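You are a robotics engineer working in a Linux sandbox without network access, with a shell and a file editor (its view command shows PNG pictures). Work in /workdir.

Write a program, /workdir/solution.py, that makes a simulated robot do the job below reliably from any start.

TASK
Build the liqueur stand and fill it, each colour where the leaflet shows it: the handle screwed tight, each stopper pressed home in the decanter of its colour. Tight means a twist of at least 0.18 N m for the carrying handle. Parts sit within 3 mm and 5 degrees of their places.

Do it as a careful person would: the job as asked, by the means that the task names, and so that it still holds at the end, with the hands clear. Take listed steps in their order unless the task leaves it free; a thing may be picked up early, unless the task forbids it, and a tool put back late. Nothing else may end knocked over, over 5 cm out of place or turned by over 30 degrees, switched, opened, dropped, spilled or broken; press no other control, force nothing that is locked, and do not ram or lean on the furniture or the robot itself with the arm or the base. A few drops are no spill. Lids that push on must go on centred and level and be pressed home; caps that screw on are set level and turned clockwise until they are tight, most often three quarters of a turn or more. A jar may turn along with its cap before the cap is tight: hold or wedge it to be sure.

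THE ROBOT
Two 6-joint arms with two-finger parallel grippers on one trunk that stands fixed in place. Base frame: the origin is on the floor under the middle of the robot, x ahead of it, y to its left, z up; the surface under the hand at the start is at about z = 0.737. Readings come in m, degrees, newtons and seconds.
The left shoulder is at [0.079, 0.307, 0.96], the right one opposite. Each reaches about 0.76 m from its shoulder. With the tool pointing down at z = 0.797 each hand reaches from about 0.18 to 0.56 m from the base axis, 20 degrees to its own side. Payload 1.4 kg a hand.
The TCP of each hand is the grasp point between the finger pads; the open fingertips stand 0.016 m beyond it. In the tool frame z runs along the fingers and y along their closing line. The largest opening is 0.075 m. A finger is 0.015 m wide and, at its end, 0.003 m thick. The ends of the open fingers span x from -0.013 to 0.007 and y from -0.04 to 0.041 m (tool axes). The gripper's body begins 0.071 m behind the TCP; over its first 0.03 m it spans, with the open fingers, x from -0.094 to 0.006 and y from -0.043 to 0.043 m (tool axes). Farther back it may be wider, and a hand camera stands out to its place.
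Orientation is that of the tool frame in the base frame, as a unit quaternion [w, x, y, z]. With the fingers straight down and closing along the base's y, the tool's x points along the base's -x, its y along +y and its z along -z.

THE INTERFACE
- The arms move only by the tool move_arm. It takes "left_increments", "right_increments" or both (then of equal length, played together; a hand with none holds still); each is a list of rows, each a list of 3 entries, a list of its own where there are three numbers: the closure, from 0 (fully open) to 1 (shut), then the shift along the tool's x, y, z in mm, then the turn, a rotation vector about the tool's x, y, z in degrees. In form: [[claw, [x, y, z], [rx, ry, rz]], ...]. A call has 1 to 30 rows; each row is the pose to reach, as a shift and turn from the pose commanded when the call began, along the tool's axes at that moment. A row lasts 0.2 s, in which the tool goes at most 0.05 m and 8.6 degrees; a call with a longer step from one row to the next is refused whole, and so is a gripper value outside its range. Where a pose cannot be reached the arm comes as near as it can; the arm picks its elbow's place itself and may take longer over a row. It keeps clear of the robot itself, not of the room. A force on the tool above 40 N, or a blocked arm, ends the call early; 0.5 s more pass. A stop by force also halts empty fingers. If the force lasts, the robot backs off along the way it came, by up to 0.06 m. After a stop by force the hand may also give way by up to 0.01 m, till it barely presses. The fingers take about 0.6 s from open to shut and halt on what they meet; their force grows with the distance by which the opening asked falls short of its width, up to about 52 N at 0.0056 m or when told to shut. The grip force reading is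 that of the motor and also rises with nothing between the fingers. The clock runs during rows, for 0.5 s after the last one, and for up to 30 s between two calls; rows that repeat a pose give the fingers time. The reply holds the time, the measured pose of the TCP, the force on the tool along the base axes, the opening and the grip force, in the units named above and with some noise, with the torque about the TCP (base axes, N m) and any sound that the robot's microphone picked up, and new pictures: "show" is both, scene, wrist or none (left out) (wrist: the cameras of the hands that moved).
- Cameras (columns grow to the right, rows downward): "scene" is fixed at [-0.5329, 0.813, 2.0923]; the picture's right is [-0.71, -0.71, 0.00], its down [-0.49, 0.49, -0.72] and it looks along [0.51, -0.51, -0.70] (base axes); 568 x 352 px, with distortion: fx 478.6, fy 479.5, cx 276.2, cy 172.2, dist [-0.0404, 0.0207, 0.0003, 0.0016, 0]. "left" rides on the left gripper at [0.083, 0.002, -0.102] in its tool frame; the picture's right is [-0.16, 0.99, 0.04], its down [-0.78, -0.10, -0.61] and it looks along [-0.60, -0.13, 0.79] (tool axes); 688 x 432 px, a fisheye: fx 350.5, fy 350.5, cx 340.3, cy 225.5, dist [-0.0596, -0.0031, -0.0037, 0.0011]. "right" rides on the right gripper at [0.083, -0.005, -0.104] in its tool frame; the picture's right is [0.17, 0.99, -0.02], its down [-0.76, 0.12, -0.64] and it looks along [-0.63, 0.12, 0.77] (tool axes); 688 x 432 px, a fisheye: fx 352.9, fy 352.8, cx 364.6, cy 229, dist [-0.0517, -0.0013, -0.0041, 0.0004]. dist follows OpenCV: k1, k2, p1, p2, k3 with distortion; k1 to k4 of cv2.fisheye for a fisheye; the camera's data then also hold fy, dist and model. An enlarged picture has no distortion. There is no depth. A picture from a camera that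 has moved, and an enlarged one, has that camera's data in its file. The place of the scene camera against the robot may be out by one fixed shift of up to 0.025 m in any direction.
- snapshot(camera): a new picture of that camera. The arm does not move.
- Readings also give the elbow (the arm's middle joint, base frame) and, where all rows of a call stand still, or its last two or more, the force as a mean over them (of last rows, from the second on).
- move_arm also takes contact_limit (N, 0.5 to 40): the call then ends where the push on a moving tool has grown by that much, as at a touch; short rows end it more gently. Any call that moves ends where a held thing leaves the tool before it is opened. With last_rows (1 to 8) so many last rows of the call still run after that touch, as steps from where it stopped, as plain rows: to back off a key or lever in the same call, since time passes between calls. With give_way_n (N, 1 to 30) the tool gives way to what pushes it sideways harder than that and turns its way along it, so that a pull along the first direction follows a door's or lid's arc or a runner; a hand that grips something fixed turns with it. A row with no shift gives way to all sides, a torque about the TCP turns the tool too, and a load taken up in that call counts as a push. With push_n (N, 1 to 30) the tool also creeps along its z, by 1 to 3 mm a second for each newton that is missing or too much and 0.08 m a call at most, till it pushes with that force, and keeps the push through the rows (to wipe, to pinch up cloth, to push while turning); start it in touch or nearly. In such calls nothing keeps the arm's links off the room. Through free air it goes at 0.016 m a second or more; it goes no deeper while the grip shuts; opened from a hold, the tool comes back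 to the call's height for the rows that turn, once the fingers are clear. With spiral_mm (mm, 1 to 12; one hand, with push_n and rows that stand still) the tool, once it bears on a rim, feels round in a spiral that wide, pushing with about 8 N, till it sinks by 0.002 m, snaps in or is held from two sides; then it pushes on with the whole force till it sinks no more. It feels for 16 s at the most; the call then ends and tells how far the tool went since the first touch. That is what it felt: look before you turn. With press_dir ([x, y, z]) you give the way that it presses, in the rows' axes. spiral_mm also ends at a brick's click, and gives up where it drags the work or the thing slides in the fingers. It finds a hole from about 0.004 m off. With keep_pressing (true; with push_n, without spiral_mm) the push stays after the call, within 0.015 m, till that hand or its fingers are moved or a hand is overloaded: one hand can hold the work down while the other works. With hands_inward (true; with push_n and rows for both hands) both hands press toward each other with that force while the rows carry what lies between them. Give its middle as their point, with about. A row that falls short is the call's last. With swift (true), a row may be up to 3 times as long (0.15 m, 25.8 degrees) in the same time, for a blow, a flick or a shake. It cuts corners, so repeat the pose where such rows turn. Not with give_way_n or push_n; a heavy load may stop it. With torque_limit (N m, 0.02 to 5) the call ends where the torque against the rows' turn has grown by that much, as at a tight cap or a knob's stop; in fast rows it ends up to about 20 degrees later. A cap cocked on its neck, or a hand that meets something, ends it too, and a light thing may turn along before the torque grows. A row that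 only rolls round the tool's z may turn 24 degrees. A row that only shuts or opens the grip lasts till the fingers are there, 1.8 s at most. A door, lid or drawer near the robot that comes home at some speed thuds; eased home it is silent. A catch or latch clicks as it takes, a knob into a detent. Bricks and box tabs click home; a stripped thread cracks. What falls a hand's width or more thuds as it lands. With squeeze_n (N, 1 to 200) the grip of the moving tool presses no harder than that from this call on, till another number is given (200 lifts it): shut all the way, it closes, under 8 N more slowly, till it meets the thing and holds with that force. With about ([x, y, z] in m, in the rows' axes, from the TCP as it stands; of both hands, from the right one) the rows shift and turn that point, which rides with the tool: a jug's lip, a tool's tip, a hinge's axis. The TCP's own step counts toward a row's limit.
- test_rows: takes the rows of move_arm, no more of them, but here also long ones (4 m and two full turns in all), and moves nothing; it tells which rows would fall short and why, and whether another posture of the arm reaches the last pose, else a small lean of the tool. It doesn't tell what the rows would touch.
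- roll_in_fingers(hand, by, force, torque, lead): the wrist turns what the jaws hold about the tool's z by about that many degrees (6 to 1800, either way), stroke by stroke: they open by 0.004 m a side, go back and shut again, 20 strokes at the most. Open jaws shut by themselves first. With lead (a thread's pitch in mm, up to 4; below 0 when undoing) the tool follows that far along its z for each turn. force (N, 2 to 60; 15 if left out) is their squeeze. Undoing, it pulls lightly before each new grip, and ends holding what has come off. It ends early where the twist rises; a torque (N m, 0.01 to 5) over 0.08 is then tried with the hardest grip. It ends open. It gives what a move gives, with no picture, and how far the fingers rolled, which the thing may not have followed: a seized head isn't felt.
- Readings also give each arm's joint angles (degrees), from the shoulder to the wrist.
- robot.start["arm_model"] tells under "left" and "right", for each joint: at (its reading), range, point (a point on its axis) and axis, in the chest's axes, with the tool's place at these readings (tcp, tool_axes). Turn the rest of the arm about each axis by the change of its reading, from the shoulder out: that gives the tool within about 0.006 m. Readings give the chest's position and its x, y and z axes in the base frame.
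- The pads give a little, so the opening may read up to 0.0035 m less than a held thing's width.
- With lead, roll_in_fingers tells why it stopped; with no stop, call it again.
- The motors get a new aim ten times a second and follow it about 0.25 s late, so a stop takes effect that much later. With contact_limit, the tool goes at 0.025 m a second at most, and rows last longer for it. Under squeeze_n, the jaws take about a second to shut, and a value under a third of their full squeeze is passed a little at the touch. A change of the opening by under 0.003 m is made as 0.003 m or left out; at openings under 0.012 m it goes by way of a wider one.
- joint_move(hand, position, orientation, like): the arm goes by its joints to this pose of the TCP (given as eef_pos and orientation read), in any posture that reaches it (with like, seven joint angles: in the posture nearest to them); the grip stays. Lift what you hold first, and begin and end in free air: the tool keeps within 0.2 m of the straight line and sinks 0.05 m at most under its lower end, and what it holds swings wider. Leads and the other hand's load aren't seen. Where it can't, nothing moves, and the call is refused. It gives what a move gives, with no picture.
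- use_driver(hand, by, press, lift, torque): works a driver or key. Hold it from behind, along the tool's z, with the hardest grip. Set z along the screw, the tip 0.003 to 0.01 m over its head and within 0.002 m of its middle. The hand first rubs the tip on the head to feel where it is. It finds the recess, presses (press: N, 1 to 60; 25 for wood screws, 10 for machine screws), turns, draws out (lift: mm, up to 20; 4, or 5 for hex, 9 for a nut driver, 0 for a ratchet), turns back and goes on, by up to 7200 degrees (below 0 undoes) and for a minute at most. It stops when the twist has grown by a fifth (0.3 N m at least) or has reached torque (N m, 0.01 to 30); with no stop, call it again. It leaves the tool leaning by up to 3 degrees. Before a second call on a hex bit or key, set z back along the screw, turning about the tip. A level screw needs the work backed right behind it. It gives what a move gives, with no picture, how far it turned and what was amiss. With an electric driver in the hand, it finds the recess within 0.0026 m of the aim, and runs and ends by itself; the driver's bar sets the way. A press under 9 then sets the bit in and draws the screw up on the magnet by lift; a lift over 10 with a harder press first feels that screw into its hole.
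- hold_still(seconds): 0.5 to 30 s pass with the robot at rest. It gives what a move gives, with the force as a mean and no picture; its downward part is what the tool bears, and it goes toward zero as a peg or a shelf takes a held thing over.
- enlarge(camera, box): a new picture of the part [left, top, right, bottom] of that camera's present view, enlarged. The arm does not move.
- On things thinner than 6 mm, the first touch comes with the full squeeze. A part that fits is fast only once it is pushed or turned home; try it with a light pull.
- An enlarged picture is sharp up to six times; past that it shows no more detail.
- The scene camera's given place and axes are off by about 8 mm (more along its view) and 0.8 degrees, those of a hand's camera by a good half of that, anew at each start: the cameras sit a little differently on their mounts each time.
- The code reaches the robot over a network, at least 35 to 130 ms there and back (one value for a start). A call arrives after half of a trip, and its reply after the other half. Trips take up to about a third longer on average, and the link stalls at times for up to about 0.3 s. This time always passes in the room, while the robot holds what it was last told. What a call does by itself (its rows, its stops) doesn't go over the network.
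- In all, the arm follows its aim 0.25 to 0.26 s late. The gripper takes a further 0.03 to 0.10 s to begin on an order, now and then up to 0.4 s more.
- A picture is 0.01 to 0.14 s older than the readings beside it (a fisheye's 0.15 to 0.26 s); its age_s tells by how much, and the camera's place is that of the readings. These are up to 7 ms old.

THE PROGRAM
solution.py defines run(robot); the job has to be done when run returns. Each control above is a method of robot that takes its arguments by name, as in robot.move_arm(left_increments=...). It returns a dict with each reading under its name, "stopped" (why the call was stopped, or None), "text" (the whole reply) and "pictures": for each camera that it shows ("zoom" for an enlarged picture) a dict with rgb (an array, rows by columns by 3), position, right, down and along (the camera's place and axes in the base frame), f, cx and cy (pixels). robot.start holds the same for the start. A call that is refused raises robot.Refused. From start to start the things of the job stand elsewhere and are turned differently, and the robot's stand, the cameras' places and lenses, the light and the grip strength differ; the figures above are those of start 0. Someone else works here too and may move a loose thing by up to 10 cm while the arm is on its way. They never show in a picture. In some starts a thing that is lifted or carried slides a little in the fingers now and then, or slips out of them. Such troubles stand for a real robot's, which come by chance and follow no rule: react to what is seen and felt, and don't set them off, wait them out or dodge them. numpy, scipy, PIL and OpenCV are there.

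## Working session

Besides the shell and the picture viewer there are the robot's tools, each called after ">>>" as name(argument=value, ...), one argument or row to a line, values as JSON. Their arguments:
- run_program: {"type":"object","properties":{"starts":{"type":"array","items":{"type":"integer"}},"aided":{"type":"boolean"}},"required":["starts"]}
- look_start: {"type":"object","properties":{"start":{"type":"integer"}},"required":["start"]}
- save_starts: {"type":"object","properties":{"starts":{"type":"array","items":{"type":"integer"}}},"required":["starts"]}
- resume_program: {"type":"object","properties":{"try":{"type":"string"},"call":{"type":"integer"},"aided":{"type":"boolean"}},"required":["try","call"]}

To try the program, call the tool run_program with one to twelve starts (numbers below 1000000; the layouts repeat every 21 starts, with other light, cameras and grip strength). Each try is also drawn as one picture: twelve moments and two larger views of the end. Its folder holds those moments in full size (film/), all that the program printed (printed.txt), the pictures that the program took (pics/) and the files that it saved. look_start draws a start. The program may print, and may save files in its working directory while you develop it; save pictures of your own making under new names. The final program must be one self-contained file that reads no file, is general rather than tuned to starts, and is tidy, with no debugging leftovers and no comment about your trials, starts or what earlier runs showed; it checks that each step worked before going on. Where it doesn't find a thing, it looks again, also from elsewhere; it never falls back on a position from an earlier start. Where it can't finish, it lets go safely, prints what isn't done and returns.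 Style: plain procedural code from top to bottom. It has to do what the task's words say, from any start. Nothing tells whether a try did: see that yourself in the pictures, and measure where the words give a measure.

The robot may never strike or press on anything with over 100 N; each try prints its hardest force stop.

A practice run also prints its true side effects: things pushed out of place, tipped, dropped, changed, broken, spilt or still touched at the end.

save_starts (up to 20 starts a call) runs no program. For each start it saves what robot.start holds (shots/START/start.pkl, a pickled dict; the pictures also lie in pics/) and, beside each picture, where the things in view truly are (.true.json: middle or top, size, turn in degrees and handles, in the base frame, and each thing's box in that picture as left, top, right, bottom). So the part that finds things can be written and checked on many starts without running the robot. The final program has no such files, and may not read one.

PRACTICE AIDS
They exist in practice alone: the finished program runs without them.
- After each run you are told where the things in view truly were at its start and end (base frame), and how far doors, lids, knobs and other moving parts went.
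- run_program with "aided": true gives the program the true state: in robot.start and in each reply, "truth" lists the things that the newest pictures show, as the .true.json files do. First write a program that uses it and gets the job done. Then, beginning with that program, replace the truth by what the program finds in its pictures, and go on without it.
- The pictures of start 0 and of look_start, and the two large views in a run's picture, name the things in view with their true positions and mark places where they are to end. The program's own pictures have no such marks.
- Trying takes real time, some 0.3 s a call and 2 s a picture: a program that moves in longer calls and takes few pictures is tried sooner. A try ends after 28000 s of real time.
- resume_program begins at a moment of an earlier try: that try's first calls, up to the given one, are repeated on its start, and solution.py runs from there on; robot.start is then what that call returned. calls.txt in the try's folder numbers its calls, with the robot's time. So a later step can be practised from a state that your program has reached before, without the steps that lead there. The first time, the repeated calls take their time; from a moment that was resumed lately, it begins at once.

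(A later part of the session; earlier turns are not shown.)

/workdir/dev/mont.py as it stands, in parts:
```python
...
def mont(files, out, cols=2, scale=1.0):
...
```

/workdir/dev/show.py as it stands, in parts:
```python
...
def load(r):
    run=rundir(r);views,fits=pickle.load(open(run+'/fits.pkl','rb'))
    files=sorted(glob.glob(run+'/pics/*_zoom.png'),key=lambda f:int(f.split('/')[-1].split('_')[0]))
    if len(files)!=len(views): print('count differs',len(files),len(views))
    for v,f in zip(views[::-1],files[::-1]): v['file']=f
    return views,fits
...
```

```bash
cd /workdir && cat src/40_move.py src/45_base.py
```

```text
# ---------------------------------------------------------------- moving and looking

def read_pose(reply, hand):
    w, x, y, z = reply[hand + "_orientation"]
    return pose(reply[hand + "_eef_pos"], Rotation.from_quat([x, y, z, w]).as_matrix())


def picture_pose(picture):
    return pose(picture["position"], turn(turn_vector(np.column_stack([picture[k] for k in ("right", "down", "along")]))))


def take_readings(reply):
    for hand, arm in arms.items():
        arm["read"] = read_pose(reply, hand)
        q = solve_joints(inverse(SHOULDER[hand]) @ arm["read"])
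        arm["drift"] = np.clip(arm["drift"] + (q - arm["q"]) / (0.1 * DEG), -1, 1)
        arm.update(q=q, width=reply[hand + "_gripper_width"], force=np.array(reply[hand + "_wrist_force"]),
                   torque=np.array(reply[hand + "_torque"]))
        if arm["held"]:
            arm["held"]["T"] = tool_pose(hand) @ arm["held"]["in hand"]


def wake_up(robot):
    world.clear()
    world.update(robot=robot, scale=1.0, table=TABLE_HEIGHT, things=[], sightings=[], views=[],
                 chance=np.random.default_rng(0))
    for hand in SIDE:
        lens = robot.start["pictures"][hand]
        arms[hand] = {"errors": USUAL_ERRORS, "lens": lens, "mount": inverse(read_pose(robot.start, hand)) @ picture_pose(lens),
                      "q": np.zeros(6), "drift": np.zeros(6), "opening": WIDEST, "held": None}
    take_readings(robot.start)


def play(hand, postures, openings=None, **options):
    """Run through postures, a row each. Returns why the arm was stopped, or None."""
    arm, robot = arms[hand], world["robot"]
    openings = np.broadcast_to(arm["opening"] if openings is None else openings, len(postures))
    aims = SHOULDER[hand] @ link_frames(np.array(postures))[-1]
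    origin = arm["read"]
    for first in range(0, len(aims), 30):
        steps = as_nudge(inverse(origin) @ aims[first:first + 30])
        rows = [[float(np.clip(1 - opening / WIDEST, 0, 1)), (step[3:] / MM).tolist(), (step[:3] / DEG).tolist()]
                for step, opening in zip(steps, openings[first:])]
        reply = robot.move_arm(**{hand + "_increments": rows}, **options)
        origin, arm["opening"] = aims[first + len(rows) - 1], float(openings[first + len(rows) - 1])
        take_readings(reply)
        if reply["stopped"]:
            return reply["stopped"]
    return None


def paced(postures, pace):
    """Pick rows from a finely divided way, so that the tool starts and ends gently."""
    tools = link_frames(postures)[-1]
    steps = as_nudge(inverse(tools[:-1]) @ tools[1:])
    rows = np.append(0, np.cumsum(np.maximum(length(steps[:, 3:]) / 0.046, length(steps[:, :3]) / (8 * DEG)) + 1e-9))
    count = int(rows[-1] / pace + 2.3)
    speed = np.minimum(np.minimum(np.arange(count) + 1, count - np.arange(count)) / 2.2, 1)
    marks = np.cumsum(speed) / speed.sum() * rows[-1]
    return np.column_stack([np.interp(np.append(marks, rows[-1]), rows, joint) for joint in postures.T])


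def travel(hand, goal):
    """Take the arm round all things to a posture. Tells whether it got there."""
    for _ in range(2):
        postures = route(hand, goal)
        if postures is None:
            return False
        if not any(play(hand, paced(np.linspace(arms[hand]["q"], q, 60), 1.0)) for q in postures):
            return True
        if arms[hand]["held"] and not still_holds(hand):
            return False
    return False


def glide(hand, T, pace=0.4, **options):
    """Move the tool straight to pose T. Returns why it was stopped, or None."""
    postures = joints_for(hand, between(tool_pose(hand), T, np.linspace(0, 1, 30)), arms[hand]["drift"])
    return play(hand, paced(postures, pace), **options)


def settle(hand, T, tolerance=0.5 * MM, point=(0, 0, 0), pace=0.4):
    """Glide to T, then make up for friction until a point of the tool is within tolerance."""
    for _ in range(5):
        miss = inverse(T) @ tool_pose(hand)
        if length(to_world(miss, point) - point) < tolerance and length(turn_vector(miss[:3, :3])) < DEG:
            break
        if glide(hand, T, pace):
            return False
    return True


def set_fingers(hand, opening, rows=1, **options):
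    arm = arms[hand]
    return play(hand, [arm["q"]] * rows, np.linspace(arm["width"], opening, rows + 1)[1:], **options)


def still_holds(hand):
    return arms[hand]["width"] > 3 * MM


def look(hand, points, margin=0.01):
    """An enlarged picture of the surroundings of some points, or None if they are out of view."""
    arm, lens = arms[hand], arms[hand]["lens"]
    around = np.reshape(points, (-1, 1, 3)) + margin * np.vstack([np.eye(3), -np.eye(3)])
    local = to_local(tool_pose(hand) @ camera_mount(hand), around.reshape(-1, 3))
    angle = np.minimum(np.arctan2(length(local[:, :2]), local[:, 2]), 1.0)
    radius = lens["f"] * angle * np.polyval([*lens["dist"][::-1], 1], angle ** 2)
    pixels = unit(local[:, :2]) * radius[:, None] + [lens["cx"], lens["cy"]]
    middle, half = (pixels.max(0) + pixels.min(0)) / 2, np.maximum(np.ptp(pixels, axis=0) / 2, 55)
    box = np.clip([middle - half, middle + half], 0, lens["rgb"].shape[1::-1]).astype(int)
    if np.ptp(box, axis=0).min() < 30:
        return None
    picture = world["robot"].enlarge(camera=hand, box=box.ravel().tolist())["pictures"]["zoom"]
    q = solve_joints(inverse(SHOULDER[hand]) @ picture_pose(picture) @ inverse(arm["mount"]))
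    return place_view({"rgb": picture["rgb"], "f": picture["f"], "centre": np.array([picture["cx"], picture["cy"]]),
                       "hand": hand, "q": q, "drift": arm["drift"], "width": arm["width"], "cache": {}})


def place_view(view):
    """Work out where camera and fingers were for a picture, by what is now known of the arm."""
    tool = true_frames(view["hand"], arms[view["hand"]]["errors"], view["q"], view["drift"])[-1]
    view.update(T=tool @ camera_mount(view["hand"]), fingers=[{"kind": "fingers", "T": tool, "opening": view["width"]}])
    return view


def look_at(hand, thing, margin=0.01):
    return look(hand, to_world(thing["T"], list(itertools.product(*bounds(thing).T))), margin)


def viewpoints(hand, point, radius, count=50000):
    """Random postures whose camera shows a ball round the point beside the fingers; and the cameras' places."""
    q = world["chance"].uniform(JOINT_RANGE[0] + 5 * DEG, JOINT_RANGE[1] - 5 * DEG, (count, 6))
    x, y, _ = to_local(SHOULDER[hand], point)
    q[:, 0] = np.arctan2(y, x) + q[:, 0] * 0.5
    q[:, 1] = world["chance"].uniform(0, 115 * DEG, count) - q[:, 2] - q[:, 3]
    q = q[leeway(q) > 5 * DEG]
    tool = tool_at(hand, q)
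    eye = camera_mount(hand)[:3, 3]
    sight = rotate(np.swapaxes(tool[:, :3, :3], 1, 2), point - tool[:, :3, 3]) - eye
    size = np.arctan2(radius, length(sight))
    shows = ((np.abs(np.arctan2(-sight[:, 0], sight[:, 2]) - 17 * DEG) < np.maximum(14 * DEG - size, 4 * DEG))
             & (np.abs(np.arcsin(unit(sight)[:, 1])) < np.maximum(34 * DEG - size, 10 * DEG)))
    q, tool = q[shows], tool[shows]
    free = room_around(hand, q) > 0.025
    return q[free], tool[free, :3, 3] + tool[free, :3, :3] @ eye


def park(hand):
    """Fold the arm away on its own side."""
    goal = DEG * np.array([38 * SIDE[hand], -22, 8, 72, 0, 0])
    return effort(goal - arms[hand]["q"]) < 0.05 or travel(hand, goal)


# ---------------------------------------------------------------- finding the base, and calibrating on it

def plane_grid(low, high, step, z):
    x, y = np.meshgrid(np.arange(low[0], high[0], step), np.arange(low[1], high[1], step), indexing="ij")
    return np.stack([x, y, np.full_like(x, z)], axis=-1)


def peaks(score, apart, least, count):
    """The cells of the highest local maxima."""
    cells = np.argwhere((score >= cv2.dilate(score, np.ones((apart, apart), np.uint8))) & (score > least))
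    return tuple(cells[np.argsort(-score[tuple(cells.T)])[:count]].T)


def four_hole_poses(view):
    """Poses of the base that would put its corner holes on four dark dots of the picture."""
    grid = plane_grid((0.2, -0.6), (0.95, 0.7), 1.5 * MM, world["table"] + height_of("base"))
    pixels = project(view, to_local(view["T"], grid))
    light = np.log(cv2.GaussianBlur(sample(view["rgb"].max(2).astype(np.float32), pixels), (0, 0), 0.9) + 12)
    ring = [(5, 0), (-5, 0), (0, 5), (0, -5), (4, 3), (-3, 4), (-4, -3), (3, -4)]
    darker = (np.min([np.roll(light, shift, (0, 1)) for shift in ring], axis=0) - light) * in_picture(view, pixels)
    cells = peaks(darker, 9, 0.08, 80)
    dots, pixels = grid[cells][:, :2] @ [1, 1j], pixels[cells]
    holes = sized([(x, y, SLAB["base"][2]) for x, y in CORNERS])
    poses = []
    for i, j in itertools.combinations(range(len(dots)), 2):
        diagonal = dots[j] - dots[i]
        if not 0.19 < abs(diagonal) < 0.32:
            continue
        others = (dots[i] + dots[j]) / 2 + diagonal / 2 * complex(*CORNERS[1]) / complex(*CORNERS[3]) * np.array([[1], [-1]])
        if np.abs(dots - others).min(1).max() < 0.03:
            seen = pixels[[i, *np.abs(dots - others).argmin(1), j]]
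            _, spin, place = cv2.solvePnP(holes, (seen - view["centre"]) / view["f"], np.eye(3), None)
            X = pose(place.ravel(), turn(spin.ravel()))
            miss = length(project(view, to_world(X, holes)) - seen).max()
            if miss < 2.5 and (view["T"] @ X)[2, 2] > np.cos(13 * DEG):
                poses.append((miss, view["T"] @ X))
    return [T for _, T in sorted(poses, key=lambda entry: entry[0])[:6]]


def spot_base(view, expected=None):
    """The fit of the base in a picture whose camera may still be some degrees out, or None."""
    if expected is not None:
        found = fit(view, expected, (2, 2, 2, 10, 10, 10), 0.02)
        if found and found["match"] > 0.62 and found["count"] > 90:
            return found
    fits = []
    for T in four_hole_poses(view):
        as_base, as_plate = (fit(view, {"kind": kind, "T": T @ pose((0, 0, height_of("base") - height_of(kind)))},
                                 (3, 3, 3, 10, 10, 10), reaches=(6, 3, 2, 2)) for kind in ("base", "plate"))
        if as_base and as_base["match"] > 0.5 and not (as_plate and as_plate["match"] > 0.75 * as_base["match"]):
            fits.append(as_base)
    return max(fits, key=lambda found: found["match"], default=None)


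def go_and_see(hand, point, radius, distance, steep=1.0, unlike=()):
    """Bring the camera to about that distance from a point, looking another way than those in unlike."""
    postures, eyes = viewpoints(hand, point, radius)
    sight = unit(eyes - point)
    cost = (0.5 * effort(postures - arms[hand]["q"]) + np.abs(np.log(length(eyes - point) / distance))
            - steep * sight[:, 2] + sum(np.exp(-(length(sight - old) / 0.5) ** 2) for old in unlike))
    return any(travel(hand, q) for q in postures[np.argsort(cost)[:3]])


def find_base():
    for hand, y in [("left", 0.1), ("right", -0.12), ("left", 0.35), ("right", 0.05), ("left", -0.05), ("right", -0.35)] * 2:
        point = np.array([0.55, y, world["table"]])
        park(OTHER[hand])
        if go_and_see(hand, point, 0.2, 0.5):
            found = spot_base(look(hand, point, 0.32))
            if found:
                return {"kind": "base", "T": pose(found["T"][:3, 3], about(2, yaw_of(found["T"])))}, hand
    return None, None


def sight_fingers(hand):
    """Find where the open fingers are as seen from their camera; keep the clearest result."""
    arm = arms[hand]
    view = look(hand, to_world(tool_pose(hand), [(0, -0.05, 0), (0, 0.05, 0)]))
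    found = fit(view, view["fingers"][0], (0.2, 0.2, 0.2, 6, 6, 6), 0.012, (20, 12, 7, 4, 2, 2))
    if found and found["match"] > arm.get("finger match", 0.5):
        arm.update({"fingers": found["X"], "finger match": found["match"]})


def spread_out(postures, first, count):
    """Some postures that differ as much as they can, in an order that is short to go through."""
    chosen = [first]
    for _ in range(min(count, len(postures))):
        weights = [2, 1.5, 1.5, 1, 1.3, 0.7]
        chosen.append(postures[cdist(postures * weights, np.array(chosen) * weights).min(1).argmax()])
    tour = [chosen.pop(0)]
    while chosen:
        tour.append(chosen.pop(effort(np.array(chosen) - tour[-1]).argmin()))
    return tour[1:]


def calibrate(hand, base):
    """Learn an arm's errors by looking at the base from many postures. Tells whether that worked."""
    park(OTHER[hand])
    for count in (10, 6, 6):
        postures, eyes = viewpoints(hand, middle_of(base), 0.1)
        sight = eyes - middle_of(base)
        good = (length(sight) > 0.26) & (unit(sight)[:, 2] > min(0.55, np.median(unit(sight)[:, 2])))
        agreeing = 0
        for q in spread_out(postures[good], arms[hand]["q"], count):
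            view = travel(hand, q) and look_at(hand, base, 0.02)
            found = view and spot_base(view, base)
            if found:
                if arms[hand].get("finger match", 0) < 0.8:
                    sight_fingers(hand)
                note_sighting(view, base, found)
                world["views"].append(dict(view, cache={}))
                agreeing = sum(miss < 7 and s["hand"] == hand for miss, s in zip(adjust_arms(), world["sightings"]))
        if agreeing >= 8:
            return True
    return False
```

```bash
cd /workdir && cat src/60_grips.py src/70_handle.py dev/shim.py dev/x1.py dev/x2.py dev/mk.sh
```

```text
# ---------------------------------------------------------------- choosing grips

# Where turned parts are gripped: height in mm, and how much less that place is liked.
GRIP_HEIGHTS = {"pillar": [(27, 0)], "glass": [(48, 0)], "decanter": [(103, 0)], "stopper": [(23, 0)],
                "handle": [(104, 0), (70, 0.3)]}
# How far toward the fingertips the part's axis may lie, in mm, and how much less that is liked.
BITES = [(3, 0), (8, 0.25), (11, 0.7), (13, 1.5)]
SPARE_OPENING = 0.013


def width_at(kind, height):
    heights, radii = sized(PROFILE[kind]).T
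    return 2 * np.interp(height, heights, radii)


def plate_webs():
    """The strips of the plate that the fingers can span: the two points where they touch."""
    holes = [(np.array([x, y], float), r) for x, y, r in HOLES["plate"] if r > 10]
    webs = [(a + unit(b - a) * r, b + unit(a - b) * s, (r < 20) + (s < 20))
            for (a, r), (b, s) in itertools.combinations(holes, 2) if length(a - b) - r - s < 60]
    for (centre, r), axis in itertools.product(holes, (0, 1)):
        way = np.eye(2)[axis] * np.sign(centre[axis])
        if way.any():
            webs.append((centre + way * r, centre + way * (SLAB["plate"][axis] - abs(centre[axis])), r < 20))
    return webs + [(b, a, narrow) for a, b, narrow in webs]


def grips_of(kind):
    """All grips on a kind of thing: the tool's pose in its frame, its width there, the opening, a cost."""
    grips = []
    if kind == "plate":
        for (a, b, narrow), tilt in itertools.product(plate_webs(), np.arange(-10, 51, 10) * DEG):
            slope = 1 / (np.sin(tilt) + np.cos(tilt))
            inside = MM * np.array([7 - 10 * slope, 0, 26 - 10 * (slope + 1 / np.cos(tilt))])
            axes = about(2, np.arctan2(*(b - a) * [-1, 1])) @ about(1, np.pi - tilt)
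            width = sized(length(b - a)) + (3 + 1.5 * narrow) * MM
            grips.append((pose(sized([*(a + b) / 2, 2.5]), axes) @ pose(-inside), width, min(width + 0.011, WIDEST),
                          0.3 * narrow + length(a + b) / 200 + abs(tilt - 20 * DEG)))
    else:
        for (height, cost), (bite, more), tilt in itertools.product(GRIP_HEIGHTS[kind], BITES, np.arange(-135, 136, 7.5) * DEG):
            width = width_at(kind, sized(height))
            grips.append((pose(sized([0, 0, height]), about(1, np.pi - tilt)) @ pose((0, 0, -bite * MM)), width,
                          width_at(kind, sized(GRIP_HEIGHTS[kind][0][0])) + SPARE_OPENING, cost + more))
    return dict(zip(("T", "width", "opening", "cost"), map(np.array, zip(*grips))))


def some_grips(grips, which):
    return {key: values[which] for key, values in grips.items()}


def spins_of(kind):
    """The turns about its own axis that leave a thing as it is."""
    return pose(axes=about(2, np.arange(0, 360, 180 if kind == "plate" else 10) * DEG))


def rate_tools(hand, tools, openings, thing, T, rise):
    """What it costs to have the tool at these poses round a thing at T, and to rise from there."""
    cost = np.full(len(tools), np.inf)
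    index = np.flatnonzero(over_table(placed_balls(tools, hand_balls(hand, openings))) > MM)
    q = joints_for(hand, tools[index])
    index, q = index[leeway(q) > 2 * DEG], q[leeway(q) > 2 * DEG]
    spare = np.minimum(leeway(q), leeway(joints_for(hand, shifted(tools[index], UP * rise))) + 2 * DEG)
    balls = arm_balls(hand, q, openings[index], loaded=False)
    gap = np.where(spare > 2 * DEG, 0.014, 0.0)
    others, itself = obstacles(thing), [dict(thing, T=T)]
    for up in np.linspace(0, rise, 3):
        alive = gap > 2 * MM
        raised = balls[alive] + [0, 0, up, 0]
        gap[alive] = np.minimum.reduce([gap[alive], clearance(raised, others, 0.014), 5 * clearance(raised, itself, 0.003)])
    cost[index] = np.where(gap > 2 * MM, 2 * (1 - gap / 0.014) ** 2 + 1.5 * np.exp(-spare / (7 * DEG)), np.inf)
    return cost + 0.6 * (1 + tools[:, 2, 2]) + 4 * tools[:, 2, 1] ** 2


def rate_grips(hand, thing, T, grips, rise=0.045):
    """For each grip on a thing at pose T: the cost and the tool's pose at the best turn about its axis."""
    tools = T @ spins_of(thing["kind"]) @ grips["T"][:, None]
    openings = np.repeat(grips["opening"], tools.shape[1])
    cost = rate_tools(hand, tools.reshape(-1, 4, 4), openings, thing, T, rise).reshape(tools.shape[:2])
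    return cost.min(1), tools[np.arange(len(tools)), cost.argmin(1)]


# ---------------------------------------------------------------- picking up and putting in

def best_fit(view, thing, spread, doubt, axes=np.eye(3)):
    """Fit a thing; an eight-sided one is tried at several turns about its axis."""
    best = None
    for roll in (0, 15, 30) if thing["kind"] in EIGHT_SIDED else (0,):
        before, thing["T"] = thing["T"], thing["T"] @ pose(axes=about(2, roll * DEG))
        found = view and fit(view, thing, spread, doubt, (16, 9, 5, 3, 2, 2), axes)
        thing["T"] = before
        if found and (best is None or found["match"] > best["match"]):
            best = found
    return best


def rest_axes(thing):
    """Upright axes whose x runs along a lying thing."""
    return about(2, np.arctan2(thing["T"][1, 2], thing["T"][0, 2]))


def measure(hand, thing, doubt):
    """Look at a resting thing and correct its pose. Tells whether it was there."""
    shift = (doubt / MM, doubt / MM, 1.0)
    twist = (0.3, 0.3, 15) if upright(thing) else (15, 0.4, 10)
    found = best_fit(look_at(hand, thing, doubt), thing, twist + shift, doubt, rest_axes(thing))
    if found and found["match"] > 0.4:
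        thing["T"] = found["T"]
    return bool(found and found["match"] > 0.4)


def measure_in_hand(hand, doubt=3 * MM):
    thing, tool = arms[hand]["held"], tool_pose(hand)
    found = best_fit(look_at(hand, thing, doubt), thing, (2, 6, 2, doubt / MM, 1, doubt / MM), doubt, tool[:3, :3])
    if found and found["match"] > 0.4:
        thing.update({"T": found["T"], "in hand": inverse(tool) @ found["T"]})
    return bool(found and found["match"] > 0.4)


def measure_stand(hand, part, doubt):
    """Look at one part of the stand and correct the pose of all that is mounted."""
    view = look_at(hand, part, 0.0)
    found = view and fit(view, part, (0.15, 0.15, 0.25 * doubt / MM, doubt / MM, doubt / MM, 0.6), doubt)
    if found and found["match"] > 0.4:
        change = found["T"] @ inverse(part["T"])
        for thing in world["things"]:
            if thing.get("mounted"):
                moved = change @ thing["T"]
                thing["T"] = pose(moved[:3, 3], about(2, yaw_of(moved)))
    return bool(found and found["match"] > 0.4)


def carried(kind, old, new):
    """The least motion that takes a thing from one pose to another, leaving out turns that change nothing."""
    if kind in SLAB:
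        new = min(new @ spins_of(kind), key=lambda T: abs(wrap(yaw_of(T) - yaw_of(old))))
        return new @ inverse(old)
    return pose(new[:3, 3], align(old[:3, 2], new[:3, 2])) @ pose(-old[:3, 3])


def pick(hand, thing, tool, width, opening):
    arm, planned = arms[hand], thing["T"]
    arm["opening"] = opening
    if not travel(hand, joints_for(hand, shifted(tool, UP * 0.045))):
        return False
    for doubt in (12 * MM, 2 * MM):
        if not measure(hand, thing, doubt):
            return False
        goal = carried(thing["kind"], planned, thing["T"]) @ tool
        if doubt > 5 * MM:
            settle(hand, shifted(goal, UP * 0.045), 2.5 * MM)
            settle(hand, shifted(goal, UP * 0.002), 2.5 * MM)
    settle(hand, goal, 0.6 * MM)
    play(hand, [arm["q"]] * 4, [width + 0.004, width, 0, 0])
    arm["held"], thing["in hand"] = thing, inverse(tool_pose(hand)) @ thing["T"]
    measure_in_hand(hand)
    glide(hand, shifted(goal, UP * 0.045))
    measure_in_hand(hand)
    return still_holds(hand)


def put_in(hand, host, spot, entry, seat, opening):
    arm = arms[hand]
    thing = arm["held"]

    def place(z):
        return host["T"] @ pose(sized([*spot, z]))

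    grip = {"T": inverse(thing["in hand"])[None], "opening": np.array([opening])}
    cost, tools = rate_grips(hand, thing, place(seat), grip, 0.03)
    if np.isinf(cost[0]):
        return False

    def tool_for(z):
        return carried(thing["kind"], tools[0] @ thing["in hand"], place(z)) @ tools[0]

    if not travel(hand, joints_for(hand, tool_for(entry + 30))):
        return False
    for z, doubt, tolerance in ((entry + 5, 3 * MM, MM), (entry + 2, MM, 0.4 * MM)):
        measure_in_hand(hand)
        measure_stand(hand, host, doubt)
        settle(hand, tool_for(z), tolerance, thing["in hand"][:3, 3])
    for z in (entry - 2, entry - 6, seat + 1, seat - 1):
        glide(hand, tool_for(z), 0.1)
    measure_in_hand(hand)
    if thing["kind"] == "handle":
        return True
    set_fingers(hand, opening, 2)
    arm["held"], thing["mounted"] = None, True
    glide(hand, shifted(tool_pose(hand), UP * 0.045))
    thing["T"] = place(seat)
    measure(hand, thing, 3 * MM)
    return True


# ======== dev instrumentation
import time, pickle, os, sys, traceback
np.set_printoptions(precision=2,suppress=True,linewidth=220)
DEV={'n':0,'t0':time.time(),'fits':[],'views':[],'log':open('log.txt','w'),'depth':0}
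def log(*a):
    print(f"[{DEV['n']:4d} {DEV.get('clock',0):6.1f} {time.time()-DEV['t0']:5.0f}]"+' '*DEV['depth'],*a,file=DEV['log'],flush=True)
class Spy:
    def __init__(s,robot): s.r=robot;s.start=robot.start;s.Refused=robot.Refused
    def __getattr__(s,name):
        def f(**k):
            r=getattr(s.r,name)(**k);DEV['n']+=1;DEV['clock']=r.get('clock',DEV.get('clock',0));DEV['r']=r
            if r.get('truth'): DEV['truth']=r['truth']
            if r.get('stopped') or 'sound' in r.get('text','').lower() or 'heard' in r.get('text','').lower() or set(k)&{'push_n','torque_limit','contact_limit'}:
                log('REPLY',{a:b for a,b in k.items() if 'incr' not in a},' / '.join(l for l in r['text'].split('\n') if not l.startswith(('left_','right_','chest','clock')))[:500])
            return r
        return f
def _short(x):
    if isinstance(x,dict): return x.get('kind','view' if 'rgb' in x else 'dict')+(str(x.get('colour') or '')) if 'match' not in x else f"match {x['match']:.2f}/{x['count']}"
    if isinstance(x,np.ndarray): return str(x[:3,3]*1000) if x.shape==(4,4) else str(x) if x.size<8 else f'arr{x.shape}'
    if isinstance(x,float): return f'{x:.4g}'
    if isinstance(x,(list,tuple)): return '('+','.join(_short(y) for y in x[:8])+')'
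    return str(x)[:60]
def trace(*names):
    for name in names:
        if name not in globals(): continue
        def w(*a,_f=globals()[name],_n=name,**k):
            log('>',_n,*map(_short,a));DEV['depth']+=1;t=time.process_time()
            try: r=_f(*a,**k)
            finally: DEV['depth']-=1
            log('<',_n,_short(r),f'cpu {time.process_time()-t:.1f}');return r
        globals()[name]=w
_look,_fit,_glide,_adjust=look,fit,glide,adjust_arms
def bare(t): return {k:v for k,v in t.items() if k in('kind','T','box','rough','colour','opening','mounted')}
def look(hand,*a,**k):
    v=_look(hand,*a,**k)
    if v: v['n']=DEV['n'];DEV['views'].append(dict({k:x for k,x in v.items() if k not in('rgb','cache')},by=sys._getframe(1).f_code.co_name,scale=world['scale'],table=world['table'],things=[bare(t) for t in world['things']]))
    return v
def fit(view,thing,*a,**k):
    f=_fit(view,thing,*a,**k)
    if f:
        fr=sys._getframe(1)
        while fr.f_code.co_name in('best_fit','<genexpr>','<listcomp>','w'): fr=fr.f_back
        c=f['centre'];d=((f['T']@c)[:3,3]-(thing['T']@c)[:3,3])*1000
        DEV['fits'].append(dict(n=view['n'],kind=thing['kind'],T0=thing['T'],T=f['T'],X=f['X'],match=f['match'],by=fr.f_code.co_name,pix=project(view,to_world(f['X'],seen_outline(view,thing,f['X'],7)[0])).astype(np.float32)))
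        if DEV.get('fitlog',1): log('  fit',fr.f_code.co_name,thing['kind'],f"{f['match']:.2f}/{f['count']}",'d',d,'axis',np.degrees(f['T'][:3,2]),'foot',(f['T'][:3,3]-[0,0,world['table']])*1000)
    return f
def glide(hand,T,*a,**k):
    T0=tool_pose(hand);r=_glide(hand,T,*a,**k);N=tool_pose(hand)
    log('  glide',hand[0],(T[:3,3]-T0[:3,3])*1000,'miss',(N[:3,3]-T[:3,3])*1000,np.degrees(turn_vector(N[:3,:3]@T[:3,:3].T)),'F',arms[hand]['force'],arms[hand]['torque'],'w',round(arms[hand]['width']*1000,1),r or '')
    return r
def adjust_arms():
    m=_adjust();log('  adjust',m[-12:].round(1),round(world['scale']*244,1),round(world['table'],4));return m
def checkpoint(name):
    w={k:v for k,v in world.items() if k not in('robot','views')}
    pickle.dump((w,{h:{k:v for k,v in a.items() if k!='lens'}|{'lens':dict(a['lens'],rgb=np.zeros((432,688,0)))} for h,a in arms.items()},DEV['n']),open(f"ck_{DEV['n']}.pkl",'wb'));log('CHECKPOINT',name,DEV['n'])
def restore(robot,path):
    w,a,n=pickle.load(open(path,'rb'));world.update(w,robot=robot);arms.update(a);DEV['n']=n
def finish():
    pickle.dump((DEV['views'],DEV['fits']),open('fits.pkl','wb'));log('END cpu',time.process_time())
def truth_things(tr,base):
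    out=[]
    for t in tr:
        k=t['name'].split()[-1];th={'kind':k};a=np.radians(t['yaw'])
        if k in SLAB: th['T']=pose([*t['centre'][:2],t['foot_top_z'][0]],about(2,a))
        elif t['tilt']<45: th['T']=pose([*t['centre'][:2],t['foot_top_z'][0]])
        else:
            R=about(2,a+(np.pi if k=='stopper' else 0))@about(1,np.pi/2);th['T']=pose([*t['centre'][:2],t['foot_top_z'][0]+radius_of(k)],R)@pose((0,0,-height_of(k)/2))
        out.append(th)
    B=[t for t in out if t['kind']=='base'][0]['T'];C=pose(base['T'][:3,3],about(2,wrap(yaw_of(base['T'])-yaw_of(B),np.pi)*.3))@pose(-B[:3,3])
    return [dict(t,T=C@t['T']) for t in out if t['kind']!='base']
trace('find_base','calibrate','pick','put_in','travel')
def run(robot):
    try: main(Spy(robot))
    except Exception: log(traceback.format_exc());print(traceback.format_exc())
    finally: finish()
def step(kind,host,spot,entry,seat):
    g=grips_of(kind);G=host['T']@pose(sized([*spot,seat]));best=(np.inf,)
    L=[t for t in world['things'] if t['kind']==kind and not t.get('mounted') and not t.get('bad')]
    for h in SIDE:
        pl=rate_grips(h,L[0],G,g,.03)[0]
        for th in L:
            c,tl=rate_grips(h,th,th['T'],g);c=c+pl+g['cost'];i=c.argmin()
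            if c[i]<best[0]: best=(c[i],h,th,tl[i],g['width'][i],g['opening'][i])
    log('PLAN',kind,best[0],best[3][:3,2] if len(best)>1 else '')
    if len(best)<2: return False
    park(OTHER[best[1]]);checkpoint('before '+kind)
    if not pick(*best[1:]): best[2]['bad']=1;arms[best[1]]['held']=None;return False
    checkpoint('holding '+kind)
    return put_in(best[1],host,spot,entry,seat,best[5])
def main(robot):
    wake_up(robot)
    world['things']=[{'kind':'unknown','T':pose(),'rough':True,'box':[(.2,-.9,0),(1,.9,TABLE_HEIGHT+.13)]},{'kind':'unknown','T':pose(),'rough':True,'box':[(.7,-.9,0),(1,.9,TABLE_HEIGHT+.3)]}]
    base,hand=find_base()
    for h in (hand,OTHER[hand]): calibrate(h,base)
    for h in SIDE:
        e=arms[h]['errors'];log(h,np.degrees(e[0]),np.c_[np.degrees(e[3:,:3]),e[3:,3:]*1000].ravel(),arms[h].get('finger match'))
    base['mounted']=True
    world['things']=[base]+truth_things(robot.start['truth'],base)
    checkpoint('calibrated')
    ok=True
    for c in CORNERS:
        ok&=step('pillar',base,c,22.3,10.8)
        if any(a['held'] for a in arms.values()): return
    if ok and step('plate',base,(0,0),66.8,49.8): step('handle',base,(0,0),66.8,58)
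    checkpoint('end')
def main(robot):
    wake_up(robot);DEV['fitlog']=0
    world['things']=[{'kind':'unknown','T':pose(),'rough':True,'box':[(.2,-.9,0),(1,.9,TABLE_HEIGHT+.13)]},{'kind':'unknown','T':pose(),'rough':True,'box':[(.7,-.9,0),(1,.9,TABLE_HEIGHT+.3)]}]
    base,hand=find_base()
    for h in (hand,OTHER[hand]):
        calibrate(h,base)
        for x,y in((.36,.15),(.64,.15),(.64,.5),(.36,.5)):
            p=np.array([x,y*SIDE[h],world['table']])
            if go_and_see(h,p,.2,.45): survey_pic(h,p)
        p=np.array([base['T'][0,3]+.27,base['T'][1,3],world['table']+.08])
        if go_and_see(h,p,.2,.55): leaflet_pic(h,p)
    print([round(float(x),1) for x in np.sort(adjust_arms())[-4:]],len(world['sightings']))
    base['mounted']=True
    wall=dict(world['things'][1],box=[(base['T'][0,3]+.15,-.9,0),(1,.9,TABLE_HEIGHT+.3)])
    world['things']=[base,wall]+truth_things(robot.start['truth'],base)
    checkpoint('calibrated')
    for kind in('pillar','stopper','glass','decanter','handle','plate'):
        L=[t for t in world['things'] if t['kind']==kind]
        if not L: continue
        th=min(L,key=lambda t:abs(t['T'][0,3]-.48)+upright(t));h='left' if th['T'][1,3]>0 else 'right';park(OTHER[h]);un=[];P=middle_of(th)
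        for steep in(-1,0,1.5):
            if go_and_see(h,P,height_of(kind)/2 if kind!='plate' else .1,.2 if kind!='plate' else .3,steep,un):
                v=geo_pic(h,th);un.append(unit(v['T'][:3,3]-P));DEV['views'][-1]['target']=bare(th)
def survey_pic(h,p): return look(h,p,.3)
def leaflet_pic(h,p): return look(h,p,.35)
def geo_pic(h,th): return look_at(h,th,.008)
#!/bin/sh
cd /workdir; cat src/*.py dev/shim.py "$@" > solution.py; python3 -m py_compile solution.py && wc -l solution.py
```

```bash
cd /workdir && cat dev/show.py dev/lib.py dev/fake.py dev/b5.py dev/rep.py dev/mont.py dev/geofit.py; ls runs/008_start1 runs/008_start1/pics | head -80
```

```text
# usage: show.py out cols scale run:filter ... ; filter = python expr over n,kind,by,match
import sys,pickle,cv2,glob,numpy as np
from mont import mont
def rundir(r): return '/workdir/runs/'+r.replace('_','_start') if 'start' not in r else r
def load(r):
    run=rundir(r);views,fits=pickle.load(open(run+'/fits.pkl','rb'))
    files=sorted(glob.glob(run+'/pics/*_zoom.png'),key=lambda f:int(f.split('/')[-1].split('_')[0]))
    if len(files)!=len(views): print('count differs',len(files),len(views))
    for v,f in zip(views[::-1],files[::-1]): v['file']=f
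    return views,fits
if __name__=='__main__':
  ims=[]
  for a in sys.argv[4:]:
    r,ex=a.split(':',1);views,fits=load(r)
    for v in views:
        F=[f for f in fits if f['n']==v['n']];f=max(F,key=lambda f:f['match']) if F else dict(n=v['n'],kind='',by=v['by'],match=0,pix=[])
        if eval(ex,{},f):
            im=cv2.imread(v.get('file',''))
            if im is None: continue
            for u in f['pix']: cv2.circle(im,(int(round(u[0]*8)),int(round(u[1]*8))),6,(0,255,0),-1,cv2.LINE_AA,3)
            cv2.putText(im,f"{r} {v['n']} {f['by']} {f['kind']} {f['match']:.2f}",(5,24),0,.8,(0,0,255),2);ims.append(im)
  print(len(ims));mont(ims[:40],'/workdir/v/'+sys.argv[1]+'.png',int(sys.argv[2]),float(sys.argv[3]))
import glob, pickle, time, sys, json
for _f in sorted(glob.glob('/workdir/src/*.py')): exec(compile(open(_f).read(),_f,'exec'))
from mont import mont
np.set_printoptions(precision=3,suppress=True,linewidth=200)
if 'TIP' not in globals(): TIP=.016
def draw(view,things,im=None,col=(0,255,0),spacing=7):
    if im is None: im=view['rgb'][...,::-1].copy()
    for t in things:
        if t['T'] is None or (t['kind'] not in PROFILE and t['kind'] not in SLAB): continue
        X=inverse(view['T'])@t['T'];P,D=seen_outline(view,t,X,spacing)
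        for u in project(view,to_world(X,P)): cv2.circle(im,(int(round(u[0]*8)),int(round(u[1]*8))),7,col,-1,cv2.LINE_AA,3)
    return im
from lib import *
class Fake:
    class Refused(Exception): pass
    def __init__(s,start):
        s.start=start;s.T={h:read_pose(start,h) for h in SIDE};s.w={h:.075 for h in SIDE};s.clock=0;s.calls=0
    def reply(s):
        r={'stopped':None,'clock':s.clock,'text':''}
        for h in SIDE:
            q=Rotation.from_matrix(s.T[h][:3,:3]).as_quat()
            r.update({h+'_eef_pos':s.T[h][:3,3],h+'_orientation':np.roll(q,1),h+'_gripper_width':s.w[h],h+'_wrist_force':[0,0,0],h+'_torque':[0,0,0]})
        return r
    def move_arm(s,left_increments=None,right_increments=None,**k):
        s.calls+=1
        for h,rows in(('left',left_increments),('right',right_increments)):
            if rows:
                A=nudge(np.array([[0]*6]+[list(np.array(r[2])*DEG)+list(np.array(r[1])*MM) for r in rows]));d=as_nudge(inverse(A[:-1])@A[1:])
                assert length(d[:,:3]).max()<8.6*DEG and length(d[:,3:]).max()<.05,d
                s.T[h]=s.T[h]@A[-1];s.w[h]=.075*(1-rows[-1][0]);s.clock+=.5+.2*len(rows)
        return s.reply()
KIND={'base':'base','pillar':'pillar','plate':'plate','glass':'glass','decanter':'decanter','handle':'handle','stopper':'stopper'}
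def truth_things(tr):
    out=[]
    for t in tr:
        k=t['name'].split()[-1];th={'kind':k};a=np.radians(t['yaw'])
        if k in SLAB: th['T']=pose([*t['centre'][:2],t['foot_top_z'][0]],about(2,a))
        elif t['tilt']<45: th['T']=pose([*t['centre'][:2],t['foot_top_z'][0]])
        else:
            R=about(2,a+(np.pi/2 if k=='stopper' else -np.pi/2))@about(1,np.pi/2);th['T']=pose([*t['centre'][:2],t['foot_top_z'][0]+radius_of(k)],R)@pose((0,0,-height_of(k)/2))
        out.append(th)
    return out
def layout(n):
    st=pickle.load(open(f'/workdir/shots/{n}/start.pkl','rb'));wake_up(Fake(st));tr={}
    for m in (n,n+21,n+42):
      for f in glob.glob(f'/workdir/shots/{m}/pics/*.true.json'):
        for t in json.load(open(f))['things']: tr[t['name'],round(t['centre'][0],2),round(t['centre'][1],2)]=t
      break
    tr=list(tr.values());b=[t for t in tr if 'base' in t['name']][0]
    world.update(scale=b['size'][0]/.244,table=b['foot_top_z'][0]);world['things']=truth_things(tr)
    return world['things']
if __name__=='__main__':
    print(abs(turn([[.1,.2,.3]])-Rotation.from_rotvec([.1,.2,.3]).as_matrix()).max())
    T=layout(5)
    for h in SIDE:
        t=time.time();print(park(h),time.time()-t,tool_pose(h)[:3,3],world['robot'].clock)
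    t=time.time();q,e=viewpoints('left',middle_of(T[0]),.1);print(len(q),time.time()-t)
    for th in T[1:]:
        g=grips_of(th['kind'])
        for h in SIDE:
            t=time.time();c,tl=rate_grips(h,th,th['T'],g);i=(c+g['cost']).argmin();t1=time.time()
            r=route(h,joints_for(h,shifted(tl[i],UP*.045))) if np.isfinite(c[i]) else None
            print(th['kind'],h,np.isfinite(c).sum(),round(c[i],2),tl[i][:3,2],round(t1-t,2),None if r is None else len(r),round(time.time()-t1,2))
from fake import *
for n in range(21):
    T=layout(n);base=[t for t in T if t['kind']=='base'][0];out=[]
    def goal(x,y,z): return base['T']@pose(sized([x,y,z]))
    steps=[('pillar',[goal(x,y,10.8) for x,y in CORNERS]),('plate',[goal(0,0,49.8)]),('handle',[goal(0,0,66)]),('glass',[goal(x,y,22.3) for x,y in BACK_ROW+FRONT_ROW]),('decanter',[goal(x,y,22.3) for x,y in MIDDLE_ROW]),('stopper',[goal(x,y,125) for x,y in MIDDLE_ROW])]
    for kind,goals in steps:
        g=grips_of(kind);L=[t for t in T if t['kind']==kind];out.append('|'+kind[:3])
        for G in goals:
            if not L: out.append('-');continue
            pl={h:rate_grips(h,L[0],G,g,.03)[0] for h in SIDE}
            res=[]
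            for th in L:
                pk={h:rate_grips(h,th,th['T'],g,.03)[0] for h in SIDE}
                res.append((min((pk[h]+pl[h]+g['cost']).min() for h in SIDE),min((pk[h]+g['cost']).min() for h in SIDE)))
            i=min(range(len(L)),key=lambda i:res[i]);d,p=res[i];c=min((pl[h]+g['cost']).min() for h in SIDE)
            out.append(f'{d:.1f}' if d<2 else f'{d:.1f}({p:.1f},{c:.1f})')
            if kind!='stopper': L.pop(i)['T']=G if kind!='handle' else goal(0,0,55)
    print(n,*out,flush=True)
def rep(f,*pairs):
    f='/workdir/src/'+f if '/' not in f else f
    s=open(f).read()
    for a,b in zip(pairs[::2],pairs[1::2]):
        assert s.count(a)==1,(s.count(a),a)
        s=s.replace(a,b)
    open(f,'w').write(s)
def setfn(f,name,text):
    import re
    f='/workdir/src/'+f if '/' not in f else f
    s=open(f).read()
    m=re.search(r'^def '+name+r'\(.*?(?=^\S|\Z)',s,re.S|re.M) if False else None
    i=s.index('\ndef '+name+'(')+1
    m=re.search(r'\n\n\n(?=\S|\Z)',s[i:])
    j=i+m.end() if m else len(s)
    open(f,'w').write(s[:i]+(text.strip('\n')+'\n\n\n' if text.strip() else '')+s[j:])
import sys, cv2, numpy as np
def mont(files, out, cols=2, scale=1.0):
    ims=[cv2.imread(f) if isinstance(f,str) else f for f in files]
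    ims=[cv2.resize(i,None,fx=scale,fy=scale,interpolation=cv2.INTER_CUBIC if scale>1 else cv2.INTER_AREA) for i in ims]
    h=max(i.shape[0] for i in ims); w=max(i.shape[1] for i in ims)
    rows=(len(ims)+cols-1)//cols
    M=np.zeros((rows*h,cols*w,3),np.uint8)
    for k,i in enumerate(ims):
        M[(k//cols)*h:(k//cols)*h+i.shape[0],(k%cols)*w:(k%cols)*w+i.shape[1]]=i
        if isinstance(files[k],str): cv2.putText(M,'/'.join(files[k].split('/')[-3:]),((k%cols)*w+3,(k//cols)*h+12),0,0.4,(0,255,0),1)
    cv2.imwrite(out,M)
if __name__=='__main__':
    mont(sys.argv[4:],sys.argv[1],int(sys.argv[2]),float(sys.argv[3]))
def geofit(kind,obs,fixed=(),rounds=5,sig=.5):
    """obs: (view,thing,scale). Refines PROFILE[kind]."""
    key='post' if kind=='base' else kind
    P0=np.array(PROFILE[key],float);n=len(P0)
    for it in range(rounds):
        P=np.array(PROFILE[key],float);A=np.eye(2*n)/sig**2;b=(P0-P).ravel()/sig**2;ms=[]
        for i in range(n-1):
            for c in(0,1):
                if P0[i,c]==P0[i+1,c]:
                    e=np.zeros(2*n);e[2*i+c]=1;e[2*i+2+c]=-1;A+=np.outer(e,e)*1e8
        for i,c in fixed: A[2*i+c,2*i+c]+=1e8
        for v,th,sc in obs:
            world['scale']=sc
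            rc=[8,5,3,2,2,2,2,2][it]
            r=fit(v,th,[3,3,10,10,10,10],0,(rc,rc,2));th['T']=r['T'];X=r['X'];ms.append(r['match'])
            p,al=seen_outline(v,th,X,4)
            u,nm=pixels_and_normals(v,X,p,al);miss,clear=nearest_edges(v,u,nm,rc);pl=to_world(X,p)
            sl=(np.c_[nm,-(nm*pl[:,:2]).sum(1)/pl[:,2]]*v['f']/pl[:,2:])@X[:3,:3]
            J=np.c_[np.cross(p-r['centre'][:3,3],sl),sl]
            zr=np.c_[p[:,2],np.hypot(p[:,0],p[:,1])]/sized(1);st=np.diff(P,axis=0)
            t=np.clip(((zr[:,None]-P[:-1])*st).sum(2)/(st**2).sum(1),0,1);d=length((zr[:,None]-P[:-1]-t[...,None]*st)*[10,1]);k=d.argmin(1);t=t[np.arange(len(p)),k]
            Jp=np.zeros((len(p),n,2));g=np.c_[sl[:,2],(sl[:,:2]*unit(p[:,:2])).sum(1)]*sized(1)*(zr[:,1:]<30)
            Jp[np.arange(len(p)),k]+=g*(1-t)[:,None];Jp[np.arange(len(p)),k+1]+=g*t[:,None];Jp=Jp.reshape(len(p),-1)
            w=clear/(1+(miss/(.4*rc))**2)*.3
            K=np.linalg.inv(J.T@(J*w[:,None])+np.diag([1e3,1e3,10,1e4,1e4,1e4]));C=Jp.T@(J*w[:,None])
            A+=Jp.T@(Jp*w[:,None])-C@K@C.T;b+=Jp.T@(w*miss)-C@K@J.T@(w*miss)
            v['cache']={}
        PROFILE[key]=[tuple(x) for x in (P+np.linalg.solve(A,b).reshape(n,2)).round(2).tolist()]
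    print(kind,np.round(ms,2),PROFILE[key])
runs/008_start1:
calls.txt
ck_70.pkl
film
film.png
fits.pkl
log.txt
pics
printed.txt
solution.py

runs/008_start1/pics:
000_left.json
000_left.png
000_right.json
000_right.png
000_scene.json
000_scene.png
004_zoom.json
004_zoom.png
007_zoom.json
007_zoom.png
008_zoom.json
008_zoom.png
010_zoom.json
010_zoom.png
013_zoom.json
013_zoom.png
015_zoom.json
015_zoom.png
018_zoom.json
018_zoom.png
020_zoom.json
020_zoom.png
023_zoom.json
023_zoom.png
025_zoom.json
025_zoom.png
027_zoom.json
027_zoom.png
030_zoom.json
030_zoom.png
032_zoom.json
032_zoom.png
034_zoom.json
034_zoom.png
037_zoom.json
037_zoom.png
039_zoom.json
039_zoom.png
042_zoom.json
042_zoom.png
046_zoom.json
046_zoom.png
047_zoom.json
047_zoom.png
050_zoom.json
050_zoom.png
053_zoom.json
053_zoom.png
058_zoom.json
058_zoom.png
060_zoom.json
060_zoom.png
063_zoom.json
063_zoom.png
065_zoom.json
065_zoom.png
068_zoom.json
068_zoom.png
070_zoom.json
070_zoom.png
074_zoom.json
074_zoom.png
078_zoom.json
078_zoom.png
080_zoom.json
080_zoom.png
082_zoom.json
082_zoom.png
```

View /workdir/start0/pics/000_scene.png

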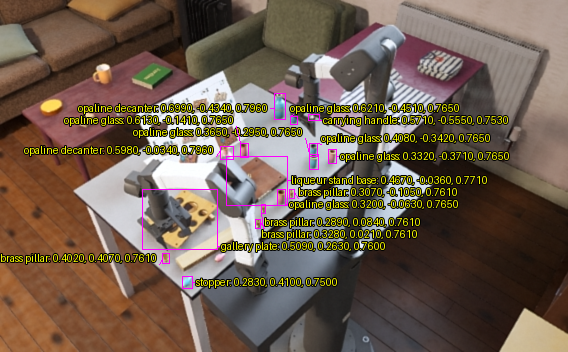

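```bash
cd /workdir/dev && cat > c1.py <<'E'
from show import *
import sys
for kind in ('pillar','stopper','glass','decanter','handle','plate'):
    ims=[]
    for s in (1,4,7,11,14,16,17,19):
        views,fits=load(f'008_{s}')
        for v in views:
            if v['by']=='geo_pic' and v['target']['kind']==kind:
                im=cv2.imread(v['file']);cv2.putText(im,f"{s} {v['n']}",(5,34),0,1.2,(0,0,255),2);ims.append(im)
    print(kind,len(ims))
    mont(ims,f'/workdir/v/g_{kind}.png',6,.42)
E
python3 c1.py
```

```text
pillar 0Traceback (most recent call last):
  File "/workdir/dev/c1.py", line 11, in <module>
    mont(ims,f'/workdir/v/g_{kind}.png',6,.42)
    ~~~~^^^^^^^^^^^^^^^^^^^^^^^^^^^^^^^^^^^^^^
  File "/workdir/dev/mont.py", line 5, in mont
    h=max(i.shape[0] for i in ims); w=max(i.shape[1] for i in ims)
ValueError: max() iterable argument is empty
```

View /workdir/v/g_pillar.png

```text
The path /workdir/v/g_pillar.png does not exist. Please provide a valid path.
```

```bash
cd /workdir/dev && python3 -c "
from show import *
views,fits=load('008_1')
print([(v['n'],v['by'],'target' in v) for v in views])"; sed -i "s/v\['by'\]=='geo_pic' and/'target' in v and/" c1.py; python3 c1.py
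```

```text
[(3, 'find_base', False), (5, 'look_at', False), (6, 'sight_fingers', False), (8, 'look_at', False), (10, 'look_at', False), (12, 'look_at', False), (14, 'look_at', False), (16, 'look_at', False), (18, 'look_at', False), (20, 'look_at', False), (22, 'look_at', False), (24, 'look_at', False), (26, 'survey_pic', False), (28, 'survey_pic', False), (30, 'survey_pic', False), (32, 'survey_pic', False), (34, 'leaflet_pic', False), (37, 'look_at', False), (38, 'sight_fingers', False), (40, 'look_at', False), (43, 'look_at', False), (46, 'look_at', False), (48, 'look_at', False), (50, 'look_at', False), (52, 'look_at', False), (54, 'look_at', False), (56, 'look_at', False), (59, 'look_at', False), (62, 'survey_pic', False), (64, 'survey_pic', False), (66, 'survey_pic', False), (68, 'survey_pic', False), (70, 'leaflet_pic', False), (73, 'look_at', True), (75, 'look_at', True), (77, 'look_at', True), (79, 'look_at', True), (82, 'look_at', True), (84, 'look_at', True), (87, 'look_at', True), (91, 'look_at', True), (94, 'look_at', True), (97, 'look_at', True), (101, 'look_at', True), (104, 'look_at', True), (108, 'look_at', True), (111, 'look_at', True), (113, 'look_at', True), (116, 'look_at', True), (118, 'look_at', True), (120, 'look_at', True)]
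pillar 24
stopper 24
glass 24
decanter 24
handle 24
plate 24
```

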